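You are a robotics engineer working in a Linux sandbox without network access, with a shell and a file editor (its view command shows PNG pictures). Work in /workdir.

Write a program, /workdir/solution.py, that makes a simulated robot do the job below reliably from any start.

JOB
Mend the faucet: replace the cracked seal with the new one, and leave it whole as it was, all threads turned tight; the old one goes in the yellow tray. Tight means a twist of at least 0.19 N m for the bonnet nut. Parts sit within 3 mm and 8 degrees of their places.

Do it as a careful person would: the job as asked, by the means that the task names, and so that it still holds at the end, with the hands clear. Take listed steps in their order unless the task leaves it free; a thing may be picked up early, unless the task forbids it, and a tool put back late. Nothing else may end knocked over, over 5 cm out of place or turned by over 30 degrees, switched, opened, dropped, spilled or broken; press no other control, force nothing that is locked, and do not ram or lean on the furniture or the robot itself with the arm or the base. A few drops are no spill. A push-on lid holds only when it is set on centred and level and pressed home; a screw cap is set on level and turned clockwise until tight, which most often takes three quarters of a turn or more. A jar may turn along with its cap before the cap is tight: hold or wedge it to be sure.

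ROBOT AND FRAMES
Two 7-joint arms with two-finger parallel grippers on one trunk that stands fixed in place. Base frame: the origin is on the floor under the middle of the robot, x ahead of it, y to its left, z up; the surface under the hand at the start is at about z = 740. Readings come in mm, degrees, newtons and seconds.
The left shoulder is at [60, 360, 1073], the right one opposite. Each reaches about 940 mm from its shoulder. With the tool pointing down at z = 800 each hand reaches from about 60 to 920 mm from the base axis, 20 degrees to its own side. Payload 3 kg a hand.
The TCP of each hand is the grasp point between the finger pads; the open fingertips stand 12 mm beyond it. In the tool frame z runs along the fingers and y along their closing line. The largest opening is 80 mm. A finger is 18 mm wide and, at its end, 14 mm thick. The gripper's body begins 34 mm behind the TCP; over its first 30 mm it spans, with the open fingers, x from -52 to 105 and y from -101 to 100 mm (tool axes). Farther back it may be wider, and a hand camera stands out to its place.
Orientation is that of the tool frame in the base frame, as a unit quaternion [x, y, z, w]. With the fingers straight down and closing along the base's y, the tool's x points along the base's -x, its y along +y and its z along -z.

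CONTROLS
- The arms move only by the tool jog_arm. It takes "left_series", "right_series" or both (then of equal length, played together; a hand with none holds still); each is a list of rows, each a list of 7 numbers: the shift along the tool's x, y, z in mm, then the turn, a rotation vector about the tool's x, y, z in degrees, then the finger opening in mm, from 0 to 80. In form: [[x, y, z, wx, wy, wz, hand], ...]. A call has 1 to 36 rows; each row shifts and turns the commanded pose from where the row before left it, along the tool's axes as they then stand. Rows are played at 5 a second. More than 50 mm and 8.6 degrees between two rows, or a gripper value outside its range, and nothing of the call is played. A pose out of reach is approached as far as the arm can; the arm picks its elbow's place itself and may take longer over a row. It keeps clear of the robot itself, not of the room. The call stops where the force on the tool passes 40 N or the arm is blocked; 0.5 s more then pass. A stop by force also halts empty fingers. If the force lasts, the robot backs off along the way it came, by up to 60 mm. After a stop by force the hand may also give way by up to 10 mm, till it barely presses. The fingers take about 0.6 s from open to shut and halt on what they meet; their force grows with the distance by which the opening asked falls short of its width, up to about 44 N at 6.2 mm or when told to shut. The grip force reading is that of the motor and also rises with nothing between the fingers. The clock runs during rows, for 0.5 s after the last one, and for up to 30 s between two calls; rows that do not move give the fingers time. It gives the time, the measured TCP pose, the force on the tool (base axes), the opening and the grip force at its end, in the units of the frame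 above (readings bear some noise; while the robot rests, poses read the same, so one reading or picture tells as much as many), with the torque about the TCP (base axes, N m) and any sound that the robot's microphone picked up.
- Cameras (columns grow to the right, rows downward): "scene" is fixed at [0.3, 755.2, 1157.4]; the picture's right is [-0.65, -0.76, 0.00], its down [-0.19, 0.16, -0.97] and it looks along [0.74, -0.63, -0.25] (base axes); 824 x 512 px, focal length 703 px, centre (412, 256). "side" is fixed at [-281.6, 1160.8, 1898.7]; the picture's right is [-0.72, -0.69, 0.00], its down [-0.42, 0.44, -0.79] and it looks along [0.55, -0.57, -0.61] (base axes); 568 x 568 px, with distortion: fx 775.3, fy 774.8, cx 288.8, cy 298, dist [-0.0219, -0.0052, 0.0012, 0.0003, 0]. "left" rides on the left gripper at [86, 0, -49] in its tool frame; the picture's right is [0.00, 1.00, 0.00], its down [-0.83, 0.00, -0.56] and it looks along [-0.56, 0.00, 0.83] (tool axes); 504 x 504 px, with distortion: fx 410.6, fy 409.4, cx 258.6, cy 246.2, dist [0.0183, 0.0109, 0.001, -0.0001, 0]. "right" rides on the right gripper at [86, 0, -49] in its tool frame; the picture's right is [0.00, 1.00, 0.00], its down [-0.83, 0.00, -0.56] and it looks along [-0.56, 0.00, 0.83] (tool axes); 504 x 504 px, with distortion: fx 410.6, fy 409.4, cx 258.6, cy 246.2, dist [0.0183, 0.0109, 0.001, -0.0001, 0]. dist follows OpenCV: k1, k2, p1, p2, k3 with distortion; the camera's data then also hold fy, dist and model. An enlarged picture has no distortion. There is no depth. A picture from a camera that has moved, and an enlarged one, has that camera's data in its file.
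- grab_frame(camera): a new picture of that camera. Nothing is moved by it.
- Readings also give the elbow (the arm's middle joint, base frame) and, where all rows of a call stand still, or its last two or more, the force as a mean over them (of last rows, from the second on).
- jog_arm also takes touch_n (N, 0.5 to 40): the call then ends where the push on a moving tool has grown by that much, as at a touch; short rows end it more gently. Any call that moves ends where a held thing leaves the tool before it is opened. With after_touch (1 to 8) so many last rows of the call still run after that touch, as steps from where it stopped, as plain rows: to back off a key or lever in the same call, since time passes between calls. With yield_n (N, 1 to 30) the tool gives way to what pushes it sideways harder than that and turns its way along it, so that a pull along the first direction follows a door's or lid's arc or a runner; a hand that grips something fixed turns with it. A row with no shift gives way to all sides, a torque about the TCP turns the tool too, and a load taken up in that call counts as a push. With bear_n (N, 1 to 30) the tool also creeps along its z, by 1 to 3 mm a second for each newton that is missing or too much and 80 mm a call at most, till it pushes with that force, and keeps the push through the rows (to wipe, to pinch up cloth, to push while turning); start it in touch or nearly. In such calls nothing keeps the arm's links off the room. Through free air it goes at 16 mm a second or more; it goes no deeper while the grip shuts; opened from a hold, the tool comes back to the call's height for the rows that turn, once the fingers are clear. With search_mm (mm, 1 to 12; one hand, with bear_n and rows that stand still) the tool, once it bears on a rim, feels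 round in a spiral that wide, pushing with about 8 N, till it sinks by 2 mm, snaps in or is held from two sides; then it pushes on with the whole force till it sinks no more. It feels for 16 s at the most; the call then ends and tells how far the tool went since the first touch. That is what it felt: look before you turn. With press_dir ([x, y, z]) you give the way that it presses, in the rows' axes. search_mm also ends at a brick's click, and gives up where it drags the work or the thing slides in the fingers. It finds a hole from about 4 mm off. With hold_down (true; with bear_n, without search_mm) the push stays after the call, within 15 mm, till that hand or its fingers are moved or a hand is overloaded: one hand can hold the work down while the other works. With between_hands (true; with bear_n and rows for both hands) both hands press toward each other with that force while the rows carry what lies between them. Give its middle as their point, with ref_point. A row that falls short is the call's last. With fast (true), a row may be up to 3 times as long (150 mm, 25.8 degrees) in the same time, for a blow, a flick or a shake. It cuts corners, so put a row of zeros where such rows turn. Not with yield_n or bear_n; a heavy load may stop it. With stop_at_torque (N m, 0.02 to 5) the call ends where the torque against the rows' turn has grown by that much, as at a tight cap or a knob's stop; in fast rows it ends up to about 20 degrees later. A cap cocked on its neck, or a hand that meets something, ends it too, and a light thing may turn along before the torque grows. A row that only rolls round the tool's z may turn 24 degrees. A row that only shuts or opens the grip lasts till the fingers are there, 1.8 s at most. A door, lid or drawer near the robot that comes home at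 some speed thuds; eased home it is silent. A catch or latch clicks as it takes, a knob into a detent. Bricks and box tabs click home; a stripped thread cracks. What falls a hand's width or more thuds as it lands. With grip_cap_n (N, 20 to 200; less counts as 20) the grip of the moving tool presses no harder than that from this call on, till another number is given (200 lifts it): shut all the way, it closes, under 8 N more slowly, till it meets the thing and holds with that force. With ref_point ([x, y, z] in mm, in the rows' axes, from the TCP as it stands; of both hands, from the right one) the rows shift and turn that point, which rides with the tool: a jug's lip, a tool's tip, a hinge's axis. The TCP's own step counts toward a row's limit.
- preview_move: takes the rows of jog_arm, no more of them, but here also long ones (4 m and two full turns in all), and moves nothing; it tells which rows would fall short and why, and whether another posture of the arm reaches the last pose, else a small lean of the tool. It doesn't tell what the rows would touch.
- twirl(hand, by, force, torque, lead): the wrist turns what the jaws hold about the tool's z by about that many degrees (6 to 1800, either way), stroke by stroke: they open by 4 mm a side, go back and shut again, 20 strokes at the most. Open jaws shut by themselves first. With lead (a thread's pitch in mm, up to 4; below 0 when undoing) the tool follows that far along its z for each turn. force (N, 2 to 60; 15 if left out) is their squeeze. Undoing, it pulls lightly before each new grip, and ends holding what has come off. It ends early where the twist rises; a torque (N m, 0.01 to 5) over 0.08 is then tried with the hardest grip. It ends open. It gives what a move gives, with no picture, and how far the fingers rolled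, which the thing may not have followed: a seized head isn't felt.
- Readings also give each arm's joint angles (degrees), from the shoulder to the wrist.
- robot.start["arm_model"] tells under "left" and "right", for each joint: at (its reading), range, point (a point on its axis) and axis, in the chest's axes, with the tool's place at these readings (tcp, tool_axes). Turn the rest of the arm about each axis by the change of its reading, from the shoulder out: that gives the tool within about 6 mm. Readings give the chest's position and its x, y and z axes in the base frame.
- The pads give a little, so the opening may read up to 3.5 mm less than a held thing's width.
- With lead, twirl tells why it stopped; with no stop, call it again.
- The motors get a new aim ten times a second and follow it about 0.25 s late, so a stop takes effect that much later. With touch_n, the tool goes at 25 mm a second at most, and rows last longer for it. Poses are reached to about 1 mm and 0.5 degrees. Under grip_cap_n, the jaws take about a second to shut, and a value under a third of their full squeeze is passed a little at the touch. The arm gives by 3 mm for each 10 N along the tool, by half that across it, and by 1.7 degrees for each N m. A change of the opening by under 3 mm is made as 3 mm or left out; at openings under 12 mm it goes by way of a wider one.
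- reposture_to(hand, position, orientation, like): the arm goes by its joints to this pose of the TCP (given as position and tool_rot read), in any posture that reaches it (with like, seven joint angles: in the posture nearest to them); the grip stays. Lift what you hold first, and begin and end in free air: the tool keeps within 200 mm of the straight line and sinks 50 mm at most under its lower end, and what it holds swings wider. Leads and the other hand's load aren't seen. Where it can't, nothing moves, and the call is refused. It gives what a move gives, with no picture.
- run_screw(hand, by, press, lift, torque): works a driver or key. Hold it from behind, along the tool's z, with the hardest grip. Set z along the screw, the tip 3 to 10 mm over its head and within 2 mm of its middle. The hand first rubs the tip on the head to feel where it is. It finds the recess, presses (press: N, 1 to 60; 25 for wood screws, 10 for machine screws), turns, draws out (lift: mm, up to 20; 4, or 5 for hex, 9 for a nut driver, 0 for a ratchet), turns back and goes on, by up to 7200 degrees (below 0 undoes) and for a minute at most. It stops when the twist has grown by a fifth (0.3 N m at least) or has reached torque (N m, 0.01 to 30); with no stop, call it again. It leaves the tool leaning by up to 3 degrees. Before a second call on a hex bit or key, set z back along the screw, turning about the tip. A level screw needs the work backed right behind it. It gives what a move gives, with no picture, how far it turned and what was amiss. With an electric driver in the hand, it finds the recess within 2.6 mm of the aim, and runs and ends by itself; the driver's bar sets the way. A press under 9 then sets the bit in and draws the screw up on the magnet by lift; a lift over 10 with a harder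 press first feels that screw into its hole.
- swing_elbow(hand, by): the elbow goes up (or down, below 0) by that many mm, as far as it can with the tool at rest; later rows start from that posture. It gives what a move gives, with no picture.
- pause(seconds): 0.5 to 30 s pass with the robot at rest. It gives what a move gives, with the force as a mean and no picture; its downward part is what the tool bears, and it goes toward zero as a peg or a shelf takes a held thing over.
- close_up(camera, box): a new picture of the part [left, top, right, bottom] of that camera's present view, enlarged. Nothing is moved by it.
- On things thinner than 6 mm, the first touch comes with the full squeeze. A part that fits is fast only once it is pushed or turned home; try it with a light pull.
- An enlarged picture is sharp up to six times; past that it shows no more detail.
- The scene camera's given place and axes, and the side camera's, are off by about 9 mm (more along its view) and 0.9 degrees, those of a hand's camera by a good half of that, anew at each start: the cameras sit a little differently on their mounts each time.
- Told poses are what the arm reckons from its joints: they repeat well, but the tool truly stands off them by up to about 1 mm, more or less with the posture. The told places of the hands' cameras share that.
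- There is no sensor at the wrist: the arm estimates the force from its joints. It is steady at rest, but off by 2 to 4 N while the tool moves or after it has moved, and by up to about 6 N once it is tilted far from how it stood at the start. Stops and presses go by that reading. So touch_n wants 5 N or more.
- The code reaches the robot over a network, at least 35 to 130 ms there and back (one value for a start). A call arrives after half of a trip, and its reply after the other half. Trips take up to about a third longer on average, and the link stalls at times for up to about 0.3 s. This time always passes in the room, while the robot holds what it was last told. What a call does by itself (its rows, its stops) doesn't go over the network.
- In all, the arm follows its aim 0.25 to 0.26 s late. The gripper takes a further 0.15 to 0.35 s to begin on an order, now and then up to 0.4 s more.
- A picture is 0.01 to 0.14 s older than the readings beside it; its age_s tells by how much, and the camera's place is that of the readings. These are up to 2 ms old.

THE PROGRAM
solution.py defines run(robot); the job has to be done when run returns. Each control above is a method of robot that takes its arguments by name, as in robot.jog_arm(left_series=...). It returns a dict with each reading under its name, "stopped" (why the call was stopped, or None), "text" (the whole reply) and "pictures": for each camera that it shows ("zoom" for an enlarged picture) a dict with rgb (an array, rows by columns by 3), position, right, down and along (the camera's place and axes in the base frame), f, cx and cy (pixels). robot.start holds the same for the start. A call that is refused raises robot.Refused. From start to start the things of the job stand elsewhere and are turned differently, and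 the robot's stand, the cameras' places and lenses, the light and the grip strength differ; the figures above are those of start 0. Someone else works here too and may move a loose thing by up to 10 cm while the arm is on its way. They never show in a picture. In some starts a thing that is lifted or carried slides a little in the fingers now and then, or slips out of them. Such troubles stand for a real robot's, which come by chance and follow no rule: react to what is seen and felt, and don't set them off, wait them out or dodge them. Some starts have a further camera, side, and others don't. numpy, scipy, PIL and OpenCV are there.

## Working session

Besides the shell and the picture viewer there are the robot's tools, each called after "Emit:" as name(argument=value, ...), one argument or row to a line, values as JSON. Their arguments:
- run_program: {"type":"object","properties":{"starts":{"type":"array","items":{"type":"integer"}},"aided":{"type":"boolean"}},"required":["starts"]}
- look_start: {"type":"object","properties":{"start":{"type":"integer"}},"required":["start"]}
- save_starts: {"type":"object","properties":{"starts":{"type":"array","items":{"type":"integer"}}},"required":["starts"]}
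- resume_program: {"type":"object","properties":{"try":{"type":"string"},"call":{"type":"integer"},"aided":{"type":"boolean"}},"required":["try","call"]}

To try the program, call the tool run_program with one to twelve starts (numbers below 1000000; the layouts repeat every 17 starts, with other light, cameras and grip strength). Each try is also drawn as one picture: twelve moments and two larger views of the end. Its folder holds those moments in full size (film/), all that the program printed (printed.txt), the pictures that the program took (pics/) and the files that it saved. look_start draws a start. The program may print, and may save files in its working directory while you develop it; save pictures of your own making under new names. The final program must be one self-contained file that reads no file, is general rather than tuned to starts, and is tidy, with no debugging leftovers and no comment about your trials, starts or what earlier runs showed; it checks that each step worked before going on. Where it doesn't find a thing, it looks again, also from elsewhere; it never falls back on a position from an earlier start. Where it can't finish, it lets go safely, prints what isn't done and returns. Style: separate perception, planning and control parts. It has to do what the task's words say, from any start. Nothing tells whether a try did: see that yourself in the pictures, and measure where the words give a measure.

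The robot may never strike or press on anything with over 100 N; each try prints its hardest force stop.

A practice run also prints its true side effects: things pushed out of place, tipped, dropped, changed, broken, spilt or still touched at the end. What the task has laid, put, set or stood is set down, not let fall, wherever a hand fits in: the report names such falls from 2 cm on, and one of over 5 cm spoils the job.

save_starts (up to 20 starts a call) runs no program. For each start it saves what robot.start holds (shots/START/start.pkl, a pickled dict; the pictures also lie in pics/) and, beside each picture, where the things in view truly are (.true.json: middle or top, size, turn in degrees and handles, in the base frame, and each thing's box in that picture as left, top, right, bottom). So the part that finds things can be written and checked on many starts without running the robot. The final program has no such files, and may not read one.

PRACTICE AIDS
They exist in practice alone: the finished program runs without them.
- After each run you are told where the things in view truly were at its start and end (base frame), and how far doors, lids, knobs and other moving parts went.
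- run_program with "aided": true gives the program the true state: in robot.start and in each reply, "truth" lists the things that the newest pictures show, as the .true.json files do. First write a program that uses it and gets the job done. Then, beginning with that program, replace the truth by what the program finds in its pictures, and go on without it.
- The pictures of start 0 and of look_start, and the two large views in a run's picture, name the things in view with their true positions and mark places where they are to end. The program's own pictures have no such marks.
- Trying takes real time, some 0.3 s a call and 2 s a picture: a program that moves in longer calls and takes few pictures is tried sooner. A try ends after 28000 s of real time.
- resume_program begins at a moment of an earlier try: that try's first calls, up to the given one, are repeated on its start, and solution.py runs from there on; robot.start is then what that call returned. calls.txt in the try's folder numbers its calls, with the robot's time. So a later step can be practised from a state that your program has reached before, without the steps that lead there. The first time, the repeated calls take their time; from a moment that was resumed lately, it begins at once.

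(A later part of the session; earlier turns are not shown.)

```bash
cd /workdir && cat src/40_planning.py
```

```text
# ------------------------------------------------------------------ planning

HOVER = 45.0
LEANS = (0, 20, 35, -20, 45, -30, 52, -38, -45, 60)
# The leans, the step between headings and the clearance with which grasps are sought, ever more closely.
UPRIGHT = ([0], 15, 1.5)
SEARCHES = ((LEANS, 15, 7), (LEANS, 15, 1.5), (sorted(range(-44, 61, 3), key=abs), 5, 1.5))


def facing(target, heading, distance, lean):
    """The tool pose whose camera has the target in the middle of its picture."""
    pose = tool_pose(target, heading, lean)
    return pose.moved(-pose.R @ (CAMERA + distance * np.array([-0.56, 0, 0.83])))


def backed(pose, distance=HOVER):
    return pose @ Pose((0, 0, -distance))


def fingertip_at(point, heading, lean, side):
    """The pose of the wide open hand that has the end of one finger at that point."""
    pose = tool_pose(point, heading, lean) @ Pose((0, -47 * side, -12))
    return pose.raised(point[2] - FINGER.lowest(pose))


def fanned(step):
    """Turns from none to a half turn, to either side by turns."""
    return sorted(np.arange(step - 180, 181, step), key=abs)


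class Reach:
    """One arm's build: the tool poses it can take, and the straight ways between them."""

    UPPER_ARM, FOREARM, STRETCH = 327.0, 393.0, 717.0

    def __init__(self, start, side):
        chest = Pose(start["chest position"], np.transpose(start["chest axes"]))
        self.shoulder = chest.carry(start["arm_model"][side]["point"][0])
        self.inward = 1.0 if side == "right" else -1.0
        self.middle_roll = np.mean(start["arm_model"][side]["range"][-1])
        self.posture = list(start["arm_model"][side]["at"])
        self.rest = tool_pose(self.shoulder + (420, 30 * self.inward, 175), 180, 14)

    def angles(self, pose):
        """The tool's heading, counted within the wrist's range, and its lean as a rotation vector."""
        lean = swing(-UP, pose.R[:, 2])
        rough = bearing(pose.p - self.shoulder) + 180 + 45 * self.inward + self.roll(pose)
        return rough + wrap(bearing(turn(-lean) @ pose.R[:, 0]) - rough), lean

    def joints(self, pose):
        """The places of the wrist and the elbow, with the elbow up."""
        along, flange = pose.R[:, 2], pose.carry((0, 0, -207))
        elbow = self.shoulder
        for _ in range(2):
            wrist = flange + 88 * unit(np.cross(np.cross(along, elbow - flange), along))
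            span = np.linalg.norm(wrist - self.shoulder)
            outward = unit(wrist - self.shoulder)
            out = min((span ** 2 + self.UPPER_ARM ** 2 - self.FOREARM ** 2) / (2 * span), self.UPPER_ARM)
            elbow = (self.shoulder + out * outward
                     + np.sqrt(max(self.UPPER_ARM ** 2 - out ** 2, 0)) * unit(UP - outward * outward[2]))
        return wrist, elbow

    def roll(self, pose):
        """How far the last joint stands from the middle of its range at that tool pose."""
        return wrap(bearing(pose.local(self.joints(pose)[0])) - 45 * self.inward)

    def relaxed(self, pose):
        """Whether the wrist is bent well down at that tool pose, with the forearm twisted little."""
        flange = pose.carry((0, 0, -207))
        forward, aside = unit(flange - self.joints(pose)[1]), unit(np.cross(UP, flange - self.shoulder))
        along, down, across = pose.R[:, 2] @ np.transpose([forward, np.cross(aside, forward), aside])
        return bearing((along, down)) > 18 and abs(bearing((down, across))) < 54

    def limbs(self, pose, gap):
        """The shapes and poses of the arm at that tool pose; None if it cannot take the pose."""
        if (np.linalg.norm(pose.carry((0, 0, -207)) - self.shoulder) > self.STRETCH + 88
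                or HAND.lowest(pose) < TABLE + 4):
            return None
        wrist, elbow = self.joints(pose)
        if not 230 < np.linalg.norm(wrist - self.shoulder) < self.STRETCH:
            return None
        along = unit(elbow - wrist)
        inner = self.inward * unit(np.cross(pose.R[:, 2], wrist - pose.p))
        limbs = [*fingers(pose, gap), (HAND, pose), (WRIST, Pose(wrist, turn(swing(UP, inner)))),
                 (FOREARM, Pose(wrist, np.transpose([inner, np.cross(along, inner), along])))]
        return limbs if min(shape.lowest(place) for shape, place in limbs) > TABLE + 0.5 else None

    def path(self, corners, step, turn_step=7.0):
        """Poses along straight legs through the corners, easing in and out of each leg."""
        poses = []
        for a, b in zip(corners, corners[1:]):
            (heading_a, lean_a), (heading_b, lean_b) = self.angles(a), self.angles(b)
            rows = max(np.linalg.norm(b.p - a.p) / step,
                       (abs(heading_b - heading_a) + np.linalg.norm(lean_b - lean_a)) / turn_step)
            shares = np.ones(int(np.ceil(rows + 1e-6)) + (rows > 1))
            shares[[0, -1]] = 0.5
            for s in np.cumsum(shares) / shares.sum():
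                level = tool_pose(a.p + s * (b.p - a.p), heading_a + s * (heading_b - heading_a))
                poses.append(level.turned(lean_a + s * (lean_b - lean_a)))
        return poses


class Planner:
    """Chooses one arm's ways, viewpoints, grasps and places, with the other arm at rest.
    A load is a part and its pose in the tool's frame."""

    def __init__(self, bench, reach, other):
        self.bench, self.reach = bench, reach
        self.other_arm, self.missed = other.limbs(other.rest, 80), []

    def handy(self, pose):
        """Whether the pose lies ahead, leaves the wrist room to roll, bend and rise, and was not missed before."""
        reach = self.reach
        return (abs(bearing(pose.p - reach.shoulder)) < 65 and abs(reach.roll(pose)) < 155 and reach.relaxed(pose)
                and np.linalg.norm((reach.joints(pose)[0] - reach.shoulder)[:2]) > 240
                and not any(pose.near(goal, 70, 25) for goal in self.missed))

    def free(self, pose, gap, load=None, margin=1.5, but=None):
        """Whether the arm can take the pose with itself and its load clear of all else."""
        limbs = self.reach.limbs(pose, gap)
        if limbs is None:
            return False
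        limbs += [(load[0].shape, pose @ load[1])] if load else []
        obstacles = self.bench.known(but) + self.other_arm
        return not any(shape.meets(place, *obstacle, margin) for shape, place in limbs for obstacle in obstacles)

    def clear_of(self, pose, gap, load):
        """The nearest pose with room round it: straight back if the hand is empty, or else straight up."""
        ways = [UP] if load else [-pose.R[:, 2], UP]
        poses = (pose.moved(way * distance) for way, distance in product(ways, range(0, 130, 4)))
        return next((pose for pose in poses if self.free(pose, gap, load, 7)), pose.moved(ways[0] * HOVER))

    def route(self, start, goal, gap, load, distance):
        """The corners of a short, low way to the goal that keeps that distance; None if there is none."""
        @cache
        def leg(a, b):
            for pose in self.reach.path([a, b], 16.0, 9.0)[::-1]:
                room = min(np.linalg.norm(pose.p - end.p) for end in (start, goal))
                if load and load[0].shape.lowest(pose @ load[1]) < TABLE + min(room / 3, 15) - 2:
                    return False
                if not self.free(pose, gap, load, min(room / 4 - 1, distance)):
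                    return False
            return True

        def climb(way):
            """Steps upward, and aside where something overhangs."""
            for _ in range(9):
                steps = (way[-1].raised(25).moved(shift) for shift in sorted(square(18, 3), key=np.linalg.norm))
                way += islice((pose for pose in steps if leg(way[-1], pose)), 1)
            return way[1:]

        def exits(end):
            back = backed(end, 70)
            return [[], [back], climb([end]), *([end.raised(rise)] for rise in rises),
                    *([back, back.raised(rise)] for rise in rises if end.R[2, 2] > -0.99)]

        def length(corners):
            return np.linalg.norm(np.diff([corner.p for corner in corners], axis=0), axis=1).sum()

        rises = (20, 45, 75, 110, 150, 200, 260, 330)
        ways = [[start, *out, *via, *into[::-1], goal]
                for via, out, into in product(([], [self.reach.rest]), exits(start), exits(goal))]
        return next((way[1:] for way in sorted(ways, key=length) if all(map(leg, way, way[1:]))), None)

    def sees(self, pose, target, but=None):
        """Whether nothing that stands beside the target hides it from the camera at that tool pose."""
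        eye = pose.carry(CAMERA)
        return all(shape.hit(place, eye, unit(target - eye)[None])[0][0] > np.linalg.norm(target - eye) - 15
                   for shape, place in self.bench.known(but) if np.linalg.norm((place.p - target)[:2]) > 20)

    def viewpoint(self, target, side, distances):
        """A free pose with an open sight of the target, or None; side is counted from the shoulder's."""
        for lean, distance in product((5, 20, -15), distances):
            pose = facing(target, bearing(self.reach.shoulder - target) + side, distance, lean)
            if self.handy(pose) and self.free(pose, 80, margin=20) and self.sees(pose, target):
                return pose
        return None

    def opening(self, part, pose, grasp, clearance=1.5):
        """An opening with which the hand gets to and from that grasp of the part at that pose."""
        def passes(tool, gap):
            return (self.free(tool, gap, margin=clearance, but=part)
                    and not any(shape.meets(place, part.shape, pose, 0) for shape, place in fingers(tool, gap)))

        gaps = (part.opening, part.width + 11) if self.handy(grasp) else ()
        return next((gap for gap in gaps if all(passes(backed(grasp, back), gap) for back in (0, 20, HOVER))), None)

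    def grasps(self, part, pose, leans=LEANS, step=15, clearance=1.5):
        """The free grasps of a part at that pose, each with its opening, the easiest first."""
        axis, usual = pose.R[:, 2], self.bench.faucet.pose.heading
        if abs(axis[2]) < 0.9:
            headings = bearing(axis) + fanned(180)
        else:
            headings = pose.heading + fanned(90) if part is self.bench.handle else usual + fanned(step)
        if part.fitted:
            leans, headings = [0], [*headings, *(bearing(axis) + fanned(180))]
        return self.tried(part, pose, part.grips, leans, headings, clearance)

    def plain_grasps(self, part, pose):
        """The grasps that fitting takes: from straight above, and square to the part's key."""
        usual = self.bench.faucet.pose.heading
        headings = pose.heading + np.arange(0, 360, part.key) if part.period > 1 else usual + fanned(15)
        return self.tried(part, pose, part.grips[:1], [0], headings if pose.R[2, 2] > 0.99 else [])

    def tried(self, part, pose, heights, leans, headings, clearance=1.5):
        usual = self.bench.faucet.pose.heading
        headings = sorted(headings, key=lambda heading: abs(wrap(heading - usual - 3)))
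        for height, lean, heading in product(heights, leans, headings):
            grasp = tool_pose(pose.carry(UP * height), heading, lean)
            grasp = grasp.raised(max(self.bench.level(grasp.p) + 1.4 - FINGER.lowest(grasp), 0))
            gap = self.opening(part, pose, grasp, clearance)
            if gap and not HAND.meets(grasp, part.shape, pose, 1.5):
                yield grasp, gap

    def slides(self, part, takers):
        """Short shifts over the table that bring a hemmed-in part toward where one of the takers can grasp it:
        first those that may end a little off, then one away from the faucet's stand, then the others."""
        def open_way(shift):
            poses = (part.pose.moved(unit(shift) * run) for run in np.linspace(8, np.linalg.norm(shift), 8))
            return not any(part.shape.meets(pose, *other, -1) for pose in poses for other in self.bench.known(but=part))

        def helps(shift):
            return any(any(taker.grasps(part, part.pose.moved(shift), range(-30, 56, 5), 10)) for taker in takers)

        faucet = self.bench.faucet.pose
        shifts = (turn(UP * way) @ faucet.R[:, 0] * run for run, way in product((15, 27, 40, 55, 75, 110), fanned(15)))
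        ranked = [(sum(map(helps, shift + square(4, 2))), shift)
                  for shift in islice(filter(helps, filter(open_way, shifts)), 12)]
        away = (part.middle - faucet.p) * (1, 1, 0)
        if np.linalg.norm(away) < 137 and open_way(unit(away) * 145 - away):
            ranked.append((2.5, unit(away) * 145 - away))
        return [unit(shift) * min(np.linalg.norm(shift), 42) for _, shift in sorted(ranked, key=lambda item: -item[0])]

    def pushes(self, part, shift, heading):
        """First and last tool poses for pushing a part from behind, with the side of a finger so headed."""
        ahead = unit(shift)
        rear = ((part.pose.carry(part.shape.corners) - part.middle) @ ahead).min()
        point = Pose(part.middle + ahead * (rear - 12)).at_height(self.bench.level(part.middle) + 2).p
        end = point + shift + 3 * ahead
        for lean, turned, side in product((0, 15, -15, 25, -25, 33, 42), heading + fanned(90), (1, -1)):
            yield (fingertip_at(point, turned, lean, side),
                   (fingertip_at(end, turned, lean + more, side) for more in (0, 12, 25, 35, -12, -25)))

    def drags(self, part, shift, heading):
        """First and last tool poses for dragging a part with a fingertip that presses on its top."""
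        ahead, above = unit(shift), part.pose.carry(UP * part.shape.high[2] / 2) + UP * 100
        top = above - UP * (part.shape.hit(part.pose, above, -UP[None])[0][0] - 3)
        for lean, offset, turned, side in product((0, 15, -15, 28), (0, 11, 19), heading + fanned(30), (1, -1)):
            low_edge = turn(UP * turned)[:, 0] * -8 * np.sign(lean)
            first = fingertip_at(top + ahead * offset * (0.6 if lean else 1) - low_edge, turned, lean, side)
            yield first, [first.moved(shift + 8 * ahead)]

    def stroke(self, part, shift, askew, dip):
        """A free push or, with a dip, a free drag: the tool's first pose, the opening, and its last pose."""
        for first, lasts in (self.drags if dip else self.pushes)(part, shift, bearing(shift) + askew):
            for last in lasts if self.handy(first) and self.free(first, 80, margin=0.5) else ():
                way = [backed(last), backed(first), *self.reach.path([last.raised(-dip), first.raised(-dip)], 12)]
                if self.handy(last) and all(self.free(pose, 80, margin=0.5, but=part) for pose in way):
                    return first, 80, last
        return None

    def placing(self, load, orientation, spot):
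        """The tool pose, so turned, that rests the load on the spot, with the opening to leave it by."""
        part, held = load
        tool = Pose(R=orientation)
        tool = tool.moved(spot - (tool @ held).carry(part.shape.middle))
        tool = tool.raised(spot[2] - min(part.shape.lowest(tool @ held), FINGER.lowest(tool) - 1.4))
        lifted = tool.raised(5)
        gap = self.free(lifted, part.width, load, but=part) and self.opening(part, lifted @ held, lifted)
        return (tool, gap) if gap else None

    def spots(self, part, taker):
        """Clear places on the table, those near the faucet and handy for the arms first."""
        def room(spot):
            return min(-cv2.pointPolygonTest(outline, spot[:2], True) for outline in outlines)

        def cost(spot):
            return np.linalg.norm(spot - anchors, axis=1) @ (1, 0.3, 0.3) + 6 * max(115 - room(spot), 0)

        anchors = [self.bench.faucet.pose.p, self.reach.shoulder, taker.reach.shoulder]
        outlines = [cv2.convexHull(np.float32(pose.carry(shape.corners)[:, :2]))
                    for shape, pose in self.bench.known(but=part)]
        grid = level_grid(self.bench.bounds + [(120, 0), (0, 0)], TABLE)[::6, ::6].reshape(-1, 3)
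        return sorted((spot for spot in grid if room(spot) > 70), key=cost)[:40]

    def can_go_on(self, part, pose, rest):
        """Whether there is the grasp that a part in that rest needs next: one to fit it, one to lay it on its
        side if it is upside down, or one to stand it up."""
        def approaches(*leans):
            return (grasp.R[:, 2] @ pose.R for grasp, _ in self.grasps(part, pose, leans, clearance=7))

        if rest is STANDING:
            return all(any(self.plain_grasps(part, pose.turned(UP * error))) for error in (0, 12, -12))
        if pose.R[2, 2] < -0.5:
            return any(abs(across) > 0.3 for _, across, _ in approaches(-20, 45))
        return any(along < -0.55 for _, _, along in approaches(45, -45, 35, -38))

    def parking(self, load, heading, taker, rest=STANDING, give=0):
        """A placing on the table in that rest, from which the taker can go on. To spare the tool a steep lean,
        the part is left to right itself by as much as it can, and by give degrees more."""
        part, held = load
        up = held.R @ part.upward(rest, -held.R[2])
        if up[2] > -0.85:
            up = turn(unit(swing(up, -UP)) * (part.rights_itself * (1 if rest is STANDING else 0.5) + give)) @ up
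        if up[2] > 0.1 or up[0] < -0.75:
            return None
        for spot, side in product(self.spots(part, taker), fanned(45)):
            level = tool_pose(spot, heading + side)
            placing = self.placing(load, level.turned(swing(level.R @ up, UP)).R, spot)
            if placing and taker.can_go_on(part, part.settled(placing[0] @ held, TABLE), rest):
                return placing
        return None

    def discarding(self, load):
        """A placing in the tray, as level and as near its middle as the arm can reach."""
        shifts = sorted(product((0, 28, -28), (0, 14, -14), [4.5]), key=np.linalg.norm)
        for lean, shift, side in product((0, 15, -15, 28, 40), shifts, fanned(20)):
            spot = self.bench.tray.pose.carry(shift)
            level = tool_pose(spot, bearing(self.reach.shoulder - spot) + side, lean)
            placing = self.placing(load, level.R, spot)
            if placing and self.reach.limbs(placing[0].moved(12 * unit(spot - self.reach.shoulder)), placing[1]):
                return placing
        return None

    def seating(self, load):
        """The tool pose that has the load on its seat, turned as it fits."""
        (part, held), faucet = load, self.bench.faucet.pose
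        seat = upright(faucet.carry(UP * part.seat.p[2]), faucet.heading)
        askew = wrap((seat @ held.inverse()).heading - faucet.heading)
        return seat.turned(UP * (wrap(askew, part.key) - askew)) @ held.inverse()
```

```bash
cd /workdir && cat src/50_control.py src/20_things.py
```

```text
# ------------------------------------------------------------------- control

class Trouble(Exception):
    """A step went otherwise than planned; looking again and retrying may mend it."""


class Bump(Trouble):
    """An arm met something that it did not expect."""


class Arm:
    """One arm and its camera. It keeps the pose last commanded (aim) beside the measured one (pose)."""

    def __init__(self, robot, side, planner):
        self.robot, self.side, self.plan, self.reach = robot, side, planner, planner.reach
        self.camera, self.load, self.gap, self.astray = Camera(), None, 80.0, False
        self.read(robot.start)
        self.aim = self.pose

    def read(self, reply):
        rotation = Rotation.from_quat(reply[self.side + "_tool_rot"]).as_matrix()
        self.pose = Pose(reply[self.side + "_position"], rotation)
        self.width = reply[self.side + "_finger_gap"]
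        _, _, upper_twist, _, lower_twist, bend, roll = reply[self.side + "_joint angles"]
        self.roll = self.reach.inward * (self.reach.middle_roll - roll)
        self.contorted = abs(upper_twist) > 65 or abs(lower_twist) > 90 or bend < -10
        return reply["stopped"]

    def look(self):
        picture = self.robot.grab_frame(camera=self.side)["pictures"][self.side]
        return View(picture, self.camera, fingers(self.pose, self.width))

    def play(self, poses, **options):
        """Goes through the poses, one row each; returns why it stopped early, if it did."""
        for first in range(0, len(poses), 36):
            goals = poses[first:first + 36]
            steps = [a.inverse() @ b for a, b in zip([self.aim, *goals], goals)]
            rows = [[*step.p.tolist(), *turn_vector(step.R).tolist(), float(self.gap)] for step in steps]
            stopped = self.read(self.robot.jog_arm(**{self.side + "_series": rows}, **options))
            self.aim = self.pose if stopped else goals[-1]
            if stopped:
                if "blocked" in stopped:
                    self.miss(poses[-1])
                return stopped
        return None

    def miss(self, goal):
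        self.aim, self.astray = self.pose, True
        self.plan.missed.append(goal)

    def check_arrival(self):
        if not self.pose.near(self.aim, 6, 3):
            self.miss(self.aim)
            raise Trouble("the arm fell short of its goal")

    def move(self, *goals, step=35.0):
        """Moves through free air, and lets the aim follow what the arm then measures."""
        poses = self.reach.path([self.aim, *goals], step)
        if self.touching(self.play(poses)):
            raise Bump(f"the {self.side} arm met something on its way")
        self.check_arrival()
        miss, twist = self.pose.p - self.aim.p, turn_vector(self.pose.R @ self.aim.R.T)
        self.aim = self.aim.turned(0.3 * twist).moved(miss * (0.8 if len(poses) * step > 80 else 0.3))

    @staticmethod
    def touching(stopped):
        if stopped and "left the tool" in stopped:
            raise Trouble("the part slipped out of the fingers")
        return bool(stopped)

    def feel(self, goal, force, step=3.0):
        """Moves straight to the goal till it touches; returns whether it did."""
        return self.touching(self.play(self.reach.path([self.aim, goal], step), touch_n=force))

    def shove(self, goal):
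        """Goes straight to the goal for as long as what is in the way yields. The aim leads the tool by
        a few millimetres only, which bounds the force and gives a wedged soft part time to creep."""
        way, passed = self.reach.path([self.aim, goal], 0.2), -1
        while (reached := np.argmin([np.linalg.norm(pose.p - self.pose.p) for pose in way])) > passed:
            passed = reached
            if self.play([way[min(reached + 40, len(way) - 1)]] * 30):
                return

    def search(self):
        """Bears down with what it holds, and feels round in a small spiral till that sinks in."""
        self.touching(self.play([self.aim] * 3, bear_n=8, search_mm=3))
        self.aim = self.pose

    def grip(self, gap):
        """Drives the fingers to an opening and returns the one they come to. A touch too light to hold
        stops them; as they can make no small step, they then begin anew, for a little less."""
        for less in np.arange(0, 3, 0.5):
            self.gap = max(gap - less, 0)
            if not self.play([self.aim] * 2):
                break
            if abs(self.width - gap) < 3:
                self.gap = min(gap + 8, 80)
                self.play([self.aim] * 2)
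        return self.width

    def unwind(self):
        self.play([self.aim @ upright((0, 0, 0), np.sign(self.roll) * angle) for angle in range(8, 97, 8)])

    def twirl(self, **options):
        """Turns what is between the fingers; returns why it ended. The wrist needs room for the first stroke."""
        if abs(self.roll) > 130:
            self.unwind()
        stopped = self.read(self.robot.twirl(hand=self.side, **options)) or ""
        self.aim, self.gap = self.pose, min(self.width, 80.0)
        if "passed its limit" in stopped or "blocked" in stopped:
            raise Bump(f"the {self.side} arm met something while it turned")
        return stopped

    def withdraw(self):
        """Gets the hand and its load out from between things, and unwinds a wrist that a twirl left wound up."""
        if not self.plan.free(self.aim, self.width, self.load, 4):
            self.move(self.plan.clear_of(self.aim, self.width, self.load), step=15)
        if abs(self.roll - self.reach.roll(self.aim)) > 180 and not self.contorted:
            self.unwind()

    def travel(self, goal, gap=None):
        """Goes to the goal round whatever is in the way; an empty hand opens to gap meanwhile."""
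        self.withdraw()
        self.gap = gap or self.gap
        gap = self.width if self.load else max(self.gap, self.width)
        for distance, step in ((15, 25 if self.load else 35), (4, 10)):
            way = self.plan.route(self.aim, goal, gap, self.load, distance)
            if way:
                return self.move(*way, step=step)
        self.plan.missed.append(goal)
        raise Trouble(f"the {self.side} hand has no free way to its goal")

    def retire(self):
        """Goes to the rest pose, and by its joints into the posture that it began with.
        A contorted arm may not get through a turn of the tool, so it rises as it is."""
        rest = self.reach.rest
        high = Pose((self.aim.p + rest.p) / 2, self.aim.R).at_height(rest.p[2] - 150)
        for goal in (high, self.aim.raised(150)) if self.contorted else (rest, high):
            with suppress(Trouble):
                self.travel(goal, None if self.load else 80)
                break
        if self.pose.p[2] < TABLE + 200:
            raise Trouble(f"the {self.side} hand does not get clear of the table")
        self.read(self.robot.reposture_to(hand=self.side, position=rest.p.tolist(), like=self.reach.posture,
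                                          orientation=Rotation.from_matrix(rest.R).as_quat().tolist()))
        self.aim, self.astray = self.pose, False


# -------------------------------------------------------------------- things
# Each shape stands on z = 0 with its axis along z; the faucet's spout and lever point along x.

def seal(colour):
    holes = [spot(x, y, z, width) for z in (0, 9.2)
             for x, y, width in ((0, 11, 5.7), (0, -11, 5.7), (8.5, 0, 7.5), (-8.5, 0, 7.5))]
    return Shape(rod(0, 9.2, 34.1, colour), *holes)


def ring(foot):
    return [rod(foot, foot + 8.3, 34.6, "red"), spot(0, 0, foot, 22.3), spot(0, 0, foot + 8.3, 22.3)]


def stand(side):
    """Half of the faucet's stand: a leg, a foot and a hose."""
    tip, cuff = (33 * side, -145, 6.5), (30 * side, -129, 6.5)
    return [block((44.3 * side, 49.5 * side), (-44.7, 44.7), (0, 42), "navy"),
            block((49.5 * side, 76 * side), (-44.7, 44.7), (0, 4.3), "navy"),
            rod((12 * side, -35, 12), cuff, 10, "grey", sides=20),
            rod(cuff, tip, 13, "red" if side > 0 else "blue", sides=20)]


def tray():
    """A floor and four walls that flare a little, in a hull with round corners."""
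    flares = ((0, 3), (24, 0))
    walls = [Solid(upright((0, 0, 0), heading).carry([(far - inward - flare, side * (half - flare - 4), z)
                   for (z, flare), inward, side in product(flares, (0.3, 3), (1, -1))]), "brass")
             for far, half, heading in ((64, 50, 0), (50, 64, 90), (64, 50, 180), (50, 64, 270))]
    hull = Solid([(x * (55 - flare + 9 * np.cos(angle)), y * (41 - flare + 9 * np.sin(angle)), z)
                  for (z, flare), x, y, angle in product(flares, (1, -1), (1, -1), np.linspace(0, np.pi / 2, 6))], None)
    return Shape(block((-59, 59), (-45, 45), (0, 0.5), "brass"), *walls, berth=2.5, hull=hull)


SEAT = Shape(rod(97.6, 116, 39, "brass"), spot(7.7, 0, 116, 6.8), spot(-7.7, 0, 116, 6.8),
             *[rod((0, y, 116), (0, y, 130.5), 5, "brass", sides=20) for y in (11, -11)])
BODY = Shape(block((-44.3, 44.3), (-44.7, 44.7), (37, 42), "navy"), *stand(1), *stand(-1),
             rod(42, 44.3, 62, None), rod(42, 97.6, 55, "chrome"), *SEAT.solids,
             rod((20, 0, 74), (180, 0, 104), 20.3, "chrome", sides=20),
             rod((178, 0, 68), (178, 0, 108), 22, None, sides=20))
CARTRIDGE = Shape(rod(0, 7.8, 35, None), rod(7.8, 31.4, 35, "grey"), rod(31.4, 40.8, 21.7, "grey"),
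                  block((-4.4, 4.4), (-4.4, 4.4), (40.8, 69), "brass"))
RINGED_CARTRIDGE = Shape(*CARTRIDGE.solids, *ring(31.4))
NUT = Shape(rod(0, 63.7, 48.1, "brass", sides=12), rod(63.7, 65, 48.1, "brass", 46.2, sides=12),
            spot(0, 0, 65, 23.8, sides=12), spot(0, 0, 0, 41, sides=12))
SLEEVE = Shape(rod(0, 72.3, 56.1, "chrome"), rod(72.3, 78.4, 56.1, "chrome", 46.1),
               rod(78.4, 80.3, 46.1, "chrome", 21), spot(0, 0, 80.3, 20.5), spot(0, 0, 0, 51))
HANDLE = Shape(rod(0, 20.1, 39.2, "chrome"), rod(20.1, 24.2, 39.2, "chrome", 30.1),
               Solid([(x, y, top - down) for x, top in ((10, 20.9), (91.7, 35.9))
                      for y in (-8, 8) for down in (0, 5.8)], "chrome"),
               spot(0, 5, 24.2, 5.4, "red"), spot(0, -5, 24.2, 5.4, "blue"))
LEAFLET = Shape(Solid([(x + back, y, z) for x, z in ((-96, 0), (52, 265))
                       for y in (-210, 210) for back in (0, 2)], "grey"),
                block((-94, 96), (-210, 210), (0, 2), "grey"), berth=3)

# The gripper in its tool frame; the wrist and the forearm, each along its own axis.
CAMERA = np.array([86.0, 0.0, -49.0])
FINGER = Shape(block((-9, 9), (0, 14), (-12, 12), None),
               Solid([(x, y, z) for x in (-10, 10) for y, z in ((1, -12), (15, -5), (1, -36), (27, -36))], None))
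HAND = Shape(block((-21, 21), (-101, 101), (-105, -34), None), block((-53, -21), (-20, 20), (-105, -55), None),
             Solid([(x, y, z) for x, z in ((105, -56), (91, -35), (69, -50), (90, -78), (20, -115), (20, -85))
                    for y in (-14, 14)], None),
             rod(-105, -260, 90, None, sides=12))
WRIST = Shape(rod(-58, 112, 97, None, sides=16), rod(112, 131, 97, None, 72, sides=16), berth=4)
FOREARM = Shape(rod((85, 0, 0), (60, 0, 220), 84, None, sides=12), rod(190, 390, 120, None, sides=12), berth=15)


def fingers(pose, gap):
    return [(FINGER, pose @ upright((0, side * gap / 2, 0), 90 - side * 90)) for side in (1, -1)]


STANDING, LYING, INVERTED = (0, 0, 0), (0, 90, 0), (180, 0, 0)
PITCH, THREAD_LENGTH = 1.5, 6.3


class Thing:
    """Something in the room: its shape, the colour to find it by, and its pose once that is known.
    rests are the turns that lay it in the ways it may lie; it looks alike every period degrees, and
    spread is the range of headings that it may stand at."""

    def __init__(self, name, shape, colour, period=360, rests=(STANDING,), spread=360):
        self.name, self.shape, self.colour, self.period, self.rests = name, shape, colour, period, rests
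        self.shapes, self.spread = [shape], min(spread, period)
        self.pose, self.fitted, self.last_pose = None, False, None

    @property
    def middle(self):
        return (self.pose or self.last_pose).carry(self.shape.middle)

    def put(self, pose, fitted=False):
        self.pose, self.fitted, self.last_pose = pose, fitted, None

    def lose(self):
        self.pose, self.fitted, self.last_pose = None, False, self.pose or self.last_pose

    def found(self, pose, fitted=False):
        self.put(self.alike(pose, self.last_pose), fitted)

    def alike(self, pose, before):
        """Of the poses that look like this one, that which is nearest to how it stood before."""
        turned = (pose.inverse() @ before).heading
        return pose @ upright((0, 0, 0), turned - wrap(turned, self.period))

    def postures(self, rest, place, level):
        """The poses in which it may rest in that way, with its middle over that place."""
        tipped = Pose(R=turn(rest))
        spread = self.spread if abs(tipped.R[2, 2]) > 0.9 else 360
        for heading in np.arange(0, spread, 20) - spread // 2:
            pose = tipped.turned(UP * heading)
            yield self.shape.resting(pose.moved(place - pose.carry(self.shape.middle)), level)

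    def both_ways(self, pose):
        """The pose and, where it lies on its side, that with its ends swapped."""
        return [pose, pose.turned(UP * 180, pose.carry(self.shape.middle))][:1 + (abs(pose.R[2, 2]) < 0.5)]

    def spun(self, pose):
        """The pose turned about its axis in those ways that only small marks tell apart."""
        spins = np.arange(15, self.period, 15) if self.period < 360 and self.shape.radius < 60 else []
        return [pose @ upright((0, 0, 0), wrap(spin, self.period)) for spin in spins]


class Part(Thing):
    """A part of the faucet. seat is the height of its foot when fitted; it may stop leeway above that
    when it is set on, and may go back turned by steps of key degrees. grips are the heights on it where the
    fingers may take it, the usual one first. It is width wide there; on a soft part they close only to squeeze.
    Set down with a lean of up to rights_itself degrees, it still comes to stand."""

    def __init__(self, *looks, seat, grips, width, squeeze=0.0, key=None, leeway=3, rights_itself=0):
        super().__init__(*looks)
        self.seat, self.grips, self.width, self.squeeze = Pose(UP * seat), grips, width, squeeze
        self.key, self.leeway, self.rights_itself = key or self.period, leeway, rights_itself
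        self.opening = min(width + 22, 80)

    def upward(self, rest, near):
        """Its own direction that points up in that rest; where it can roll, the one nearest to near."""
        rolls = rest is LYING and self.period < 360
        return unit(near * (1, 1, 0) + (1e-6, 0, 0)) if rolls else turn(rest)[2]

    def settled(self, pose, level):
        """How it comes to rest on that level when it is let go at this pose."""
        def tip(rest):
            return swing(pose.R @ self.upward(rest, pose.R[2]), UP)

        rest = min(self.rests, key=lambda rest: np.linalg.norm(tip(rest)) - self.rights_itself * (rest is STANDING))
        return self.shape.resting(pose.turned(tip(rest), pose.carry(self.shape.middle)), level)

    def perches(self, seat):
        """The poses in which it may have stopped on its way down to the seat; a soft part may also tip."""
        tips = product((-40, -20, 20, 40), seat.R.T[:2]) if self.squeeze else ()
        return [*(seat.raised(height) for height in (0, 5, 10, 14)),
                *(seat.raised(9).turned(axis * angle, seat.carry(UP * 13)) for angle, axis in tips)]


class Bench:
    """What is known of the table and of all that stands on it."""

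    def __init__(self):
        two_ways, three_ways = (STANDING, LYING), (STANDING, LYING, INVERTED)
        on_edge = [turn_vector(turn((0, 7, 0)) @ turn((angle, 0, 0))) for angle in (90, -90)]
        on_its_back = turn_vector(turn((0, -6, 0)) @ turn(INVERTED))
        self.faucet = Thing("faucet", BODY, "navy")
        self.tray = Thing("tray", tray(), "brass", 180)
        self.leaflet = Thing("leaflet", LEAFLET, "grey", spread=80)
        self.old_seal = Part("cracked seal", seal("brown"), "brown", 180, two_ways,
                             seat=116, grips=[14], width=34, squeeze=31, rights_itself=55)
        self.new_seal = Part("new seal", seal("blue"), "blue", 180, two_ways,
                             seat=116, grips=[13.5], width=34, squeeze=32, leeway=4, rights_itself=55)
        self.cartridge = Part("cartridge", RINGED_CARTRIDGE, "brass", 90, two_ways,
                              seat=125, grips=[38, 33, 20], width=35, key=360)
        self.ring = Part("ring", Shape(*ring(0)), "red", 1, two_ways,
                         seat=156.4, grips=[13.5], width=34.6, squeeze=32, rights_itself=55)
        self.nut = Part("nut", NUT, "brass", 30, three_ways,
                        seat=104, grips=[59, 47, 32, 18, 6], width=48, leeway=9)
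        self.sleeve = Part("sleeve", SLEEVE, "grey", 1, three_ways,
                           seat=98, grips=[75.5, 62, 40, 18, 5], width=56, key=72, leeway=9)
        self.handle = Part("handle", HANDLE, "grey", 360, [STANDING, *on_edge, on_its_back],
                           seat=181, grips=[15, 0], width=39, rights_itself=30)
        self.cartridge.shapes.append(CARTRIDGE)
        self.handle.seat = Pose((-0.3, 0, 180.4), turn((0, 4, 0)))
        self.parts = [self.old_seal, self.new_seal, self.cartridge, self.ring, self.nut, self.sleeve, self.handle]
        self.things = [self.faucet, self.tray, self.leaflet, *self.parts]
        self.whole = Thing("faucet", Shape(*BODY.solids, *SLEEVE.placed(self.sleeve.seat),
                                           *HANDLE.placed(self.handle.seat)), "navy")
        self.bounds, self.walls = None, []

    def enclose(self, bounds):
        """Notes the table's bounds; a wall may stand at each of its sides but the robot's."""
        (_, right), (far, left) = self.bounds = bounds
        spans = [((far - 20, far + 300), (right, left)),
                 ((-500, far), (right - 300, right + 10)), ((-500, far), (left - 10, left + 300))]
        self.walls = [(Shape(block(xs, ys, (TABLE, 2000), "grey"), berth=15), Pose()) for xs, ys in spans]

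    def known(self, but=None):
        """The shape and pose of everything whose place is known."""
        return self.walls + [(thing.shape, thing.pose) for thing in self.things
                             if thing.pose is not None and thing is not but]

    def loose_near(self, point, distance):
        """The parts that lie about within that distance of a point."""
        return [part for part in self.parts if part.pose and not part.fitted
                and np.linalg.norm((part.middle - point)[:2]) < distance]

    def part_ring(self, pose, fitted=False):
        """From now on the ring counts by itself, no longer as riding on the cartridge's neck."""
        self.ring.put(pose, fitted)
        self.cartridge.shape, self.cartridge.shapes = CARTRIDGE, [CARTRIDGE]

    def lost(self):
        """The things that have to be found again; the ring is one when the cartridge is first seen without it."""
        for thing in self.things:
            if thing is self.ring and self.cartridge.shape is CARTRIDGE and RINGED_CARTRIDGE in self.cartridge.shapes:
                self.part_ring(self.cartridge.pose)
                thing.lose()
            if thing.last_pose:
                yield thing

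    def seat(self, part):
        return self.faucet.pose @ part.seat

    def seat_is_open(self, part):
        """Whether the parts that go under it are fitted, and none of those that go over it."""
        if part not in self.parts:
            return False
        fitted = [other for other in self.parts if other.fitted]
        if self.cartridge.fitted and self.cartridge.shape is RINGED_CARTRIDGE:
            fitted.append(self.ring)
        return len(fitted) == max(self.parts.index(part) - 1, 0)

    def seated(self, part):
        """Whether the part was seen to be all the way down and square on its seat."""
        off = self.seat(part).inverse() @ part.pose
        askew = wrap(off.heading, part.period) if part.key > 30 else 0
        return part.fitted and np.linalg.norm(off.p) < 2.3 and off.tilt < 5 and abs(askew) < 6

    def in_tray(self, point):
        return self.tray.pose is not None and (np.abs(self.tray.pose.local(point)) < (55, 40, 30)).all()

    def level(self, point):
        """The height of what lies under a point near the table."""
        return TABLE + 4.5 * self.in_tray(point)
```

```bash
cd /workdir && cat src/10_geometry.py src/15_shapes.py; cat dev/wrap.py; cat dev/stress.py; cat dev/sum.sh
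```

```text
"""Mends the faucet: takes it apart, lays the cracked seal in the tray, and builds it up again on the new seal.

Perception fits models of the things to the hand cameras' pictures. Planning picks viewpoints, grasps, places
and ways that keep clear of all that was seen. Control moves the arms, and the job checks every step by sight
or by feel, and tries it again from what it then finds if it went wrong.
"""
from contextlib import suppress
from functools import cache, partial
from itertools import chain, cycle, islice, product

import cv2
import numpy as np
from scipy.optimize import least_squares
from scipy.spatial import ConvexHull
from scipy.spatial.transform import Rotation

# ------------------------------------------------------------------ geometry
# Lengths are in mm, angles in degrees, forces in N; places are in the base frame.

TABLE = 740.0
UP = np.array([0.0, 0.0, 1.0])
FLIP = np.diag([1.0, -1.0, -1.0])


def turn(vector):
    """The rotation matrix of a rotation vector."""
    return Rotation.from_rotvec(vector, degrees=True).as_matrix()


def turn_vector(matrix):
    return Rotation.from_matrix(matrix).as_rotvec(degrees=True)


def unit(vector):
    return vector / np.maximum(np.linalg.norm(vector, axis=-1, keepdims=True), 1e-9)


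def wrap(angle, period=360.0):
    return (angle + period / 2) % period - period / 2


def bearing(vector):
    return np.degrees(np.arctan2(vector[1], vector[0]))


def swing(a, b):
    """The shortest turn that takes the unit vector a to b, as a rotation vector."""
    axis = np.cross(a, b)
    return unit(axis) * np.degrees(np.arctan2(np.linalg.norm(axis), a @ b))


class Pose:
    """A place p and an orientation R."""

    def __init__(self, p=(0, 0, 0), R=np.eye(3)):
        self.p, self.R = np.array(p, float), np.array(R, float)

    def __matmul__(self, other):
        return Pose(self.carry(other.p), self.R @ other.R)

    def inverse(self):
        return Pose(-self.R.T @ self.p, self.R.T)

    def carry(self, points):
        """Points of this frame, in the frame above."""
        return np.asarray(points) @ self.R.T + self.p

    def local(self, points):
        """Points of the frame above, in this frame."""
        return (np.asarray(points) - self.p) @ self.R

    def moved(self, shift):
        return Pose(self.p + shift, self.R)

    def raised(self, height):
        return self.moved(UP * height)

    def at_height(self, z):
        return self.raised(z - self.p[2])

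    def turned(self, vector, pivot=None):
        pivot = self.p if pivot is None else pivot
        R = turn(vector)
        return Pose(pivot + R @ (self.p - pivot), R @ self.R)

    def near(self, other, distance, angle):
        return (np.linalg.norm(self.p - other.p) < distance
                and np.linalg.norm(turn_vector(self.R @ other.R.T)) < angle)

    @property
    def heading(self):
        return bearing(self.R[:, 0])

    @property
    def tilt(self):
        return np.linalg.norm(swing(UP, self.R[:, 2]))


def upright(point, heading=0.0):
    return Pose(point, turn(UP * heading))


def tool_pose(point, heading, lean=0.0):
    """Fingers down, the camera's side toward heading; a lean raises that side."""
    return Pose(point, turn(UP * heading) @ turn([0, -lean, 0]) @ FLIP)


class Solid:
    """The convex hull of some corners, in one colour."""

    def __init__(self, corners, colour):
        self.corners, self.colour = np.array(corners, float), colour
        self.low, self.high = self.corners.min(0), self.corners.max(0)
        hull = ConvexHull(self.corners)
        self.planes = np.unique(hull.equations.round(5), axis=0)
        marks = []
        for face, neighbours in enumerate(hull.neighbors):
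            for k, other in enumerate(neighbours):
                normals = hull.equations[[face, other], :3]
                if other > face and normals[0] @ normals[1] < 0.9999:
                    a, b = self.corners[np.delete(hull.simplices[face], k)]
                    length = np.linalg.norm(b - a)
                    count = int(min(length / 3 + 1, 30)) * (length > 0.3)
                    marks += [(a + (b - a) * (i + 0.5) / count, unit(b - a), *normals) for i in range(count)]
        self.marks = np.array(marks)

    def holds(self, points, margin):
        """Whether any of the points lies in it, or within the margin of it."""
        near = points[((points > self.low - margin) & (points < self.high + margin)).all(1)]
        return len(near) > 0 and (near @ self.planes[:, :3].T + self.planes[:, 3]).max(1).min() < margin

    def hit(self, eye, rays):
        """For each ray from the eye: how far it runs to this solid, and the normal there."""
        slope = rays @ self.planes[:, :3].T
        run = -(self.planes[:, :3] @ eye + self.planes[:, 3]) / np.where(slope == 0, 1e-12, slope)
        entries = np.where(slope < 0, run, -np.inf)
        entry, leaving = entries.max(1), np.where(slope < 0, np.inf, run).min(1)
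        return np.where((entry < leaving) & (entry > 0), entry, np.inf), self.planes[entries.argmax(1), :3]


def rod(a, b, width, colour, end_width=None, sides=32):
    """A round or many-sided bar from a to b; plain numbers are heights on the z axis."""
    a, b = (UP * end if np.isscalar(end) else np.array(end, float) for end in (a, b))
    angles = (np.arange(sides) + 0.5) * 2 * np.pi / sides
    rim = np.c_[np.cos(angles), np.sin(angles), 0 * angles] @ turn(swing(UP, unit(b - a))).T / 2
    return Solid([*(a + rim * width), *(b + rim * (end_width or width))], colour)


def block(xs, ys, zs, colour):
    return Solid([(x, y, z) for x in xs for y in ys for z in zs], colour)


def spot(x, y, z, width, colour=None, sides=24):
    """A mark or the mouth of a hole on a level face."""
    return rod((x, y, z - 0.05), (x, y, z + 0.05), width, colour, sides=sides)


class Shape:
    """Solids that move as one. berth is the room to leave round them; where their own edges are too
    soft to be seen, those of a hull stand in."""

    def __init__(self, *solids, berth=0.0, hull=None):
        self.solids, self.berth = solids, berth
        self.corners = np.vstack([solid.corners for solid in solids])
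        self.marks = np.vstack([solid.marks for solid in ([hull] if hull else solids)])
        self.low, self.high = self.corners.min(0), self.corners.max(0)
        self.middle = (self.low + self.high) / 2
        self.radius = np.linalg.norm(self.corners - self.middle, axis=1).max()

    def placed(self, pose):
        return [Solid(pose.carry(solid.corners), solid.colour) for solid in self.solids]

    def lowest(self, pose):
        return pose.carry(self.corners)[:, 2].min()

    def resting(self, pose, level=TABLE):
        """The pose, raised or lowered till the shape just touches that level."""
        return pose.raised(level - self.lowest(pose))

    def pierced(self, other, pose, margin):
        """Whether an edge of the other shape, at this pose in our frame, comes within the margin."""
        corners = pose.carry(other.corners)
        if (corners.min(0) > self.high + margin).any() or (corners.max(0) < self.low - margin).any():
            return False
        points = np.vstack([corners, pose.carry(other.marks[::2, 0])])
        points = points[((points > self.low - margin) & (points < self.high + margin)).all(1)]
        return len(points) > 0 and any(solid.holds(points, margin) for solid in self.solids)

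    def meets(self, pose, other, other_pose, margin):
        margin += self.berth + other.berth
        apart = np.linalg.norm(pose.carry(self.middle) - other_pose.carry(other.middle))
        if apart > self.radius + other.radius + margin:
            return False
        between = pose.inverse() @ other_pose
        return self.pierced(other, between, margin) or other.pierced(self, between.inverse(), margin)

    def hit(self, pose, eye, rays):
        """For each ray from the eye: how far it runs to the shape, the solid it meets, the normal."""
        runs, normals = zip(*(solid.hit(pose.local(eye), rays @ pose.R) for solid in self.solids))
        first, every = np.argmin(runs, axis=0), np.arange(len(rays))
        return np.array(runs)[first, every], first, np.array(normals)[first, every] @ pose.R.T

    def edges(self, pose, eye):
        """Points on the outline and the creases that face the eye, and their directions."""
        points, directions, left, right = self.marks.transpose(1, 0, 2)
        sight = unit(pose.local(eye) - points)
        facing = np.array([(left * sight).sum(1), (right * sight).sum(1)])
        crease = (left * right).sum(1) < 0.93
        chosen = np.where(crease, facing.max(0) > 0.1, facing.prod(0) < 0)
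        return points[chosen], directions[chosen]


# ======================= dev wrapper (not part of the solution) =======================
import json, time, traceback, pickle, base64
np.set_printoptions(precision=1, suppress=True, linewidth=220)
TR={}; NAMES={'cracked seal':'cracked seal','new seal':'new seal','cartridge':'faucet cartridge','nut':'bonnet nut','sleeve':'trim sleeve','handle':'faucet handle','tray':'yellow tray','leaflet':'faucet leaflet','ring':'pressure ring'}
STATE=None; HOOK={}; ARMLOG=[]
class Spy:
    def __init__(s,robot):
        s.r=robot; s.start=robot.start; s.Refused=robot.Refused; s.n=0; s.log=[]; s.last=robot.start; s.fresh=set(); s.elbow=0
        for t in robot.start.get('truth',[]): TR[t['name']]=t
    def __getattr__(s,name):
        f=getattr(s.r,name)
        def g(**kw):
            res=f(**kw); s.n+=1; was=s.last
            if 'left_position' in res: s.last=res; s.elbow=min(s.elbow,res['right_elbow'][1]); ARMLOG.append({'call':s.n,**{k:list(res[k]) for k in res if k.endswith(('_position','_tool_rot','_elbow','joint angles')) and k[0] in 'lr'}})
            if 'heard' in res.get('text',''): print('  ',s.n,[l[-60:] for l in res['text'].split('\n') if 'heard' in l][0])
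            if name=='twirl': print('  ',s.n,'twirl',round(kw['by']),'dz %.1f'%(res['left_position'][2]-was['left_position'][2]),res['stopped'],'gap',res['left_finger_gap'],'%.0fs'%(res['time_s']-was['time_s']))
            elif res.get('stopped') and ('as much as was asked' not in res['stopped']): print('   STOPPED',s.n,res['stopped'][:(70 if 'left the' in res['stopped'] else 200)])
            for t in res.get('truth',[]): TR[t['name']]=t
            if res.get('pictures') and name=='grab_frame':
                c=kw['camera']; s.fresh={t['name'] for t in res.get('truth',[])}
                s.log.append(dict(call=s.n,tag=TAG[-1],p=list(s.last[c+'_position']),R=Rotation.from_quat(s.last[c+'_tool_rot']).as_matrix().tolist(),gap=s.last[c+'_finger_gap'],truth=res.get('truth',[])))
                json.dump(s.log,open('log.json','w'),default=float)
            return res
        return g
TAG=['']
def v3(v): return '('+' '.join('%.1f'%x for x in v)+')'
def err(thing,pose):
    t=TR.get(NAMES.get(thing.name))
    if pose is None: return 'none'
    o=f'{v3(pose.p)} h{pose.heading:.0f} t{pose.tilt:.1f}'
    if t and t['name'] in S.fresh and 'centre' in t:
        o+=f" E{v3(pose.carry(thing.shape.middle)-t['centre'])}"
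        if abs(pose.tilt-t['tilt'])>2: o+=f" tilt{t['tilt']}"
    return o
def logged(name,short):
    f=globals()[name]
    def g(view,thing,*a):
        t0=time.process_time(); pose,score=f(view,thing,*a)
        x=''
        if name=='fit_held': x=f' mv{v3(pose.p-a[0].p)}'
        if name=='fit_stacked': o=JOB.bench.seat(thing).inverse()@pose; x=f' off{v3(o.p)}'
        dt=time.process_time()-t0
        print(f'  {S.n} {short} {thing.name} s{score:.2f} {err(thing,pose)}{x}'+(f' {dt:.0f}s' if dt>3 else ''))
        return pose,score
    globals()[name]=g
for n in (('identify','id'),('track','trk'),('fit_stacked','stk'),('fit_held','held')): logged(*n)
_cal=calibrate
def calibrate(views,*a):
    m,p,s=_cal(views,*a); print(f'  {S.n} cal n{len(views)} {v3(m.p)} {v3(turn_vector(m.R))} F{v3(p.p)} {p.heading:.1f} s{s:.2f}'); return m,p,s
_persist=Job.persist
def PR(p): return None if p is None else (p.p,p.R)
def UNP(p): return None if p is None else Pose(*p)
def persist(self,step,*parts):
    global JOB; JOB=self
    k=len(TAG)-1; TAG.append(step.__name__+' '+' '.join(getattr(p,'name',None) or p.side for p in parts)); b=self.bench
    if STATE and k<STATE['step']: return
    if STATE and k==STATE['step']:
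        b.enclose(STATE['bounds'])
        for t in b.things: t.put(UNP(STATE['poses'].get(t.name)),t.name in STATE['fitted'])
        if STATE['bare']: b.cartridge.shape,b.cartridge.shapes=CARTRIDGE,[CARTRIDGE]
        for a in self.arms: c=STATE['cams'][a.side]; a.camera.mount=Pose(*c[:2]); a.camera.cast=c[2]; a.gap=STATE['gaps'][a.side]; a.aim=UNP(STATE['aims'][a.side])
        self.busy=getattr(self,STATE['busy'])
    print(f"STEP {TAG[-1]} c{S.n} t{S.last['time_s']:.0f} cpu{time.process_time():.0f}")
    state=dict(poses={t.name:PR(t.pose) for t in b.things},fitted=[p.name for p in b.parts if p.fitted],bounds=b.bounds,cams={a.side:(a.camera.mount.p,a.camera.mount.R,a.camera.cast) for a in self.arms},busy=self.busy.side,step=k,gaps={a.side:a.gap for a in self.arms},aims={a.side:PR(a.aim) for a in self.arms},bare=b.cartridge.shape is CARTRIDGE,start={k:S.start[k] for k in ('arm_model','chest position','chest axes')})
    if k>5: pickle.dump(state,open(f'state_{S.n:03d}.pkl','wb'))
    if TAG[-1] in HOOK: HOOK[TAG[-1]](self)
    return _persist(self,step,*parts)
Job.persist=persist
_feel=Arm.feel
def feel(self,goal,force,step=3.0):
    a=self.pose; r=_feel(self,goal,force,step)
    print(f'  {S.n} feel {self.side[0]} {v3(a.p-goal.p)}>{v3(self.pose.p-goal.p)} h{self.reach.angles(goal)[0]:.0f} l{np.linalg.norm(swing(-UP,goal.R[:,2])):.0f} w{self.width:.1f}'+(' touch' if r else '')); return r
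Arm.feel=feel
_run=run
def run(robot):
    global S
    S=Spy(robot)
    if STATE: S.start={**STATE['start'],**robot.start}
    try: _run(S)
    except BaseException: traceback.print_exc(file=__import__('sys').stdout)
    json.dump(ARMLOG,open('arm.json','w'),default=float)
    print(f"END calls {S.n} t{S.last['time_s']:.0f} cpu{time.process_time():.0f} elbow{S.elbow}")
    print(' '*2500)


# practice only: lets the load fall now and then, to exercise the recovery
import random
RNG=random.Random(); RATE=0.025; MAXDROPS=4; DROPS=[]
_play=Arm.play
def play(self,poses,**o):
    far=len(poses)>3 and (np.linalg.norm((poses[-1].p-self.aim.p)[:2])>20 or poses[-1].p[2]>self.aim.p[2]+10)
    if self.load and self.width>5 and far and len(DROPS)<MAXDROPS and RNG.random()<RATE*len(poses):
        k=RNG.randrange(1,min(len(poses),33)); goals=(poses+[poses[-1]]*3)[:k+3]
        o_=(goals[k+1]@self.load[1]).p-JOB.bench.faucet.pose.p
        if o_[2]<40 or np.linalg.norm(o_[:2])<8 and o_[2]<self.load[0].seat.p[2]+18 or DROPS.count(self.load[0].name)>1: return _play(self,poses,**o)
        steps=[a.inverse()@b for a,b in zip([self.aim,*goals],goals)]
        rows=[[*s.p.tolist(),*turn_vector(s.R).tolist(),float(self.gap if i<k else min(self.width+8,80))] for i,s in enumerate(steps)]
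        DROPS.append(self.load[0].name); print('INJECT',self.load[0].name,v3((goals[k+1]@self.load[1]).p-JOB.bench.faucet.pose.p),'call',S.n+1)
        self.read(self.robot.jog_arm(**{self.side+'_series':rows})); self.aim=self.pose
        _play(self,[self.aim]*3); self.gap=0; _play(self,[self.aim]*2); self.aim=self.pose
        return 'the held thing left the tool'
    return _play(self,poses,**o)
Arm.play=play
#!/bin/bash
# short summary of the last n tries
cd /workdir; for d in $(ls -d runs/* | tail -${1:-1}); do echo "== $d"; grep -E 'INJECT|Trying|Stopped|mended|END|STOPPED|heard|Error|File' $d/printed.txt | grep -vE 'heard: (pop|snap|thud)|part slipped' | cut -c1-${W:-150} | uniq -c | head -${H:-25}; done
```

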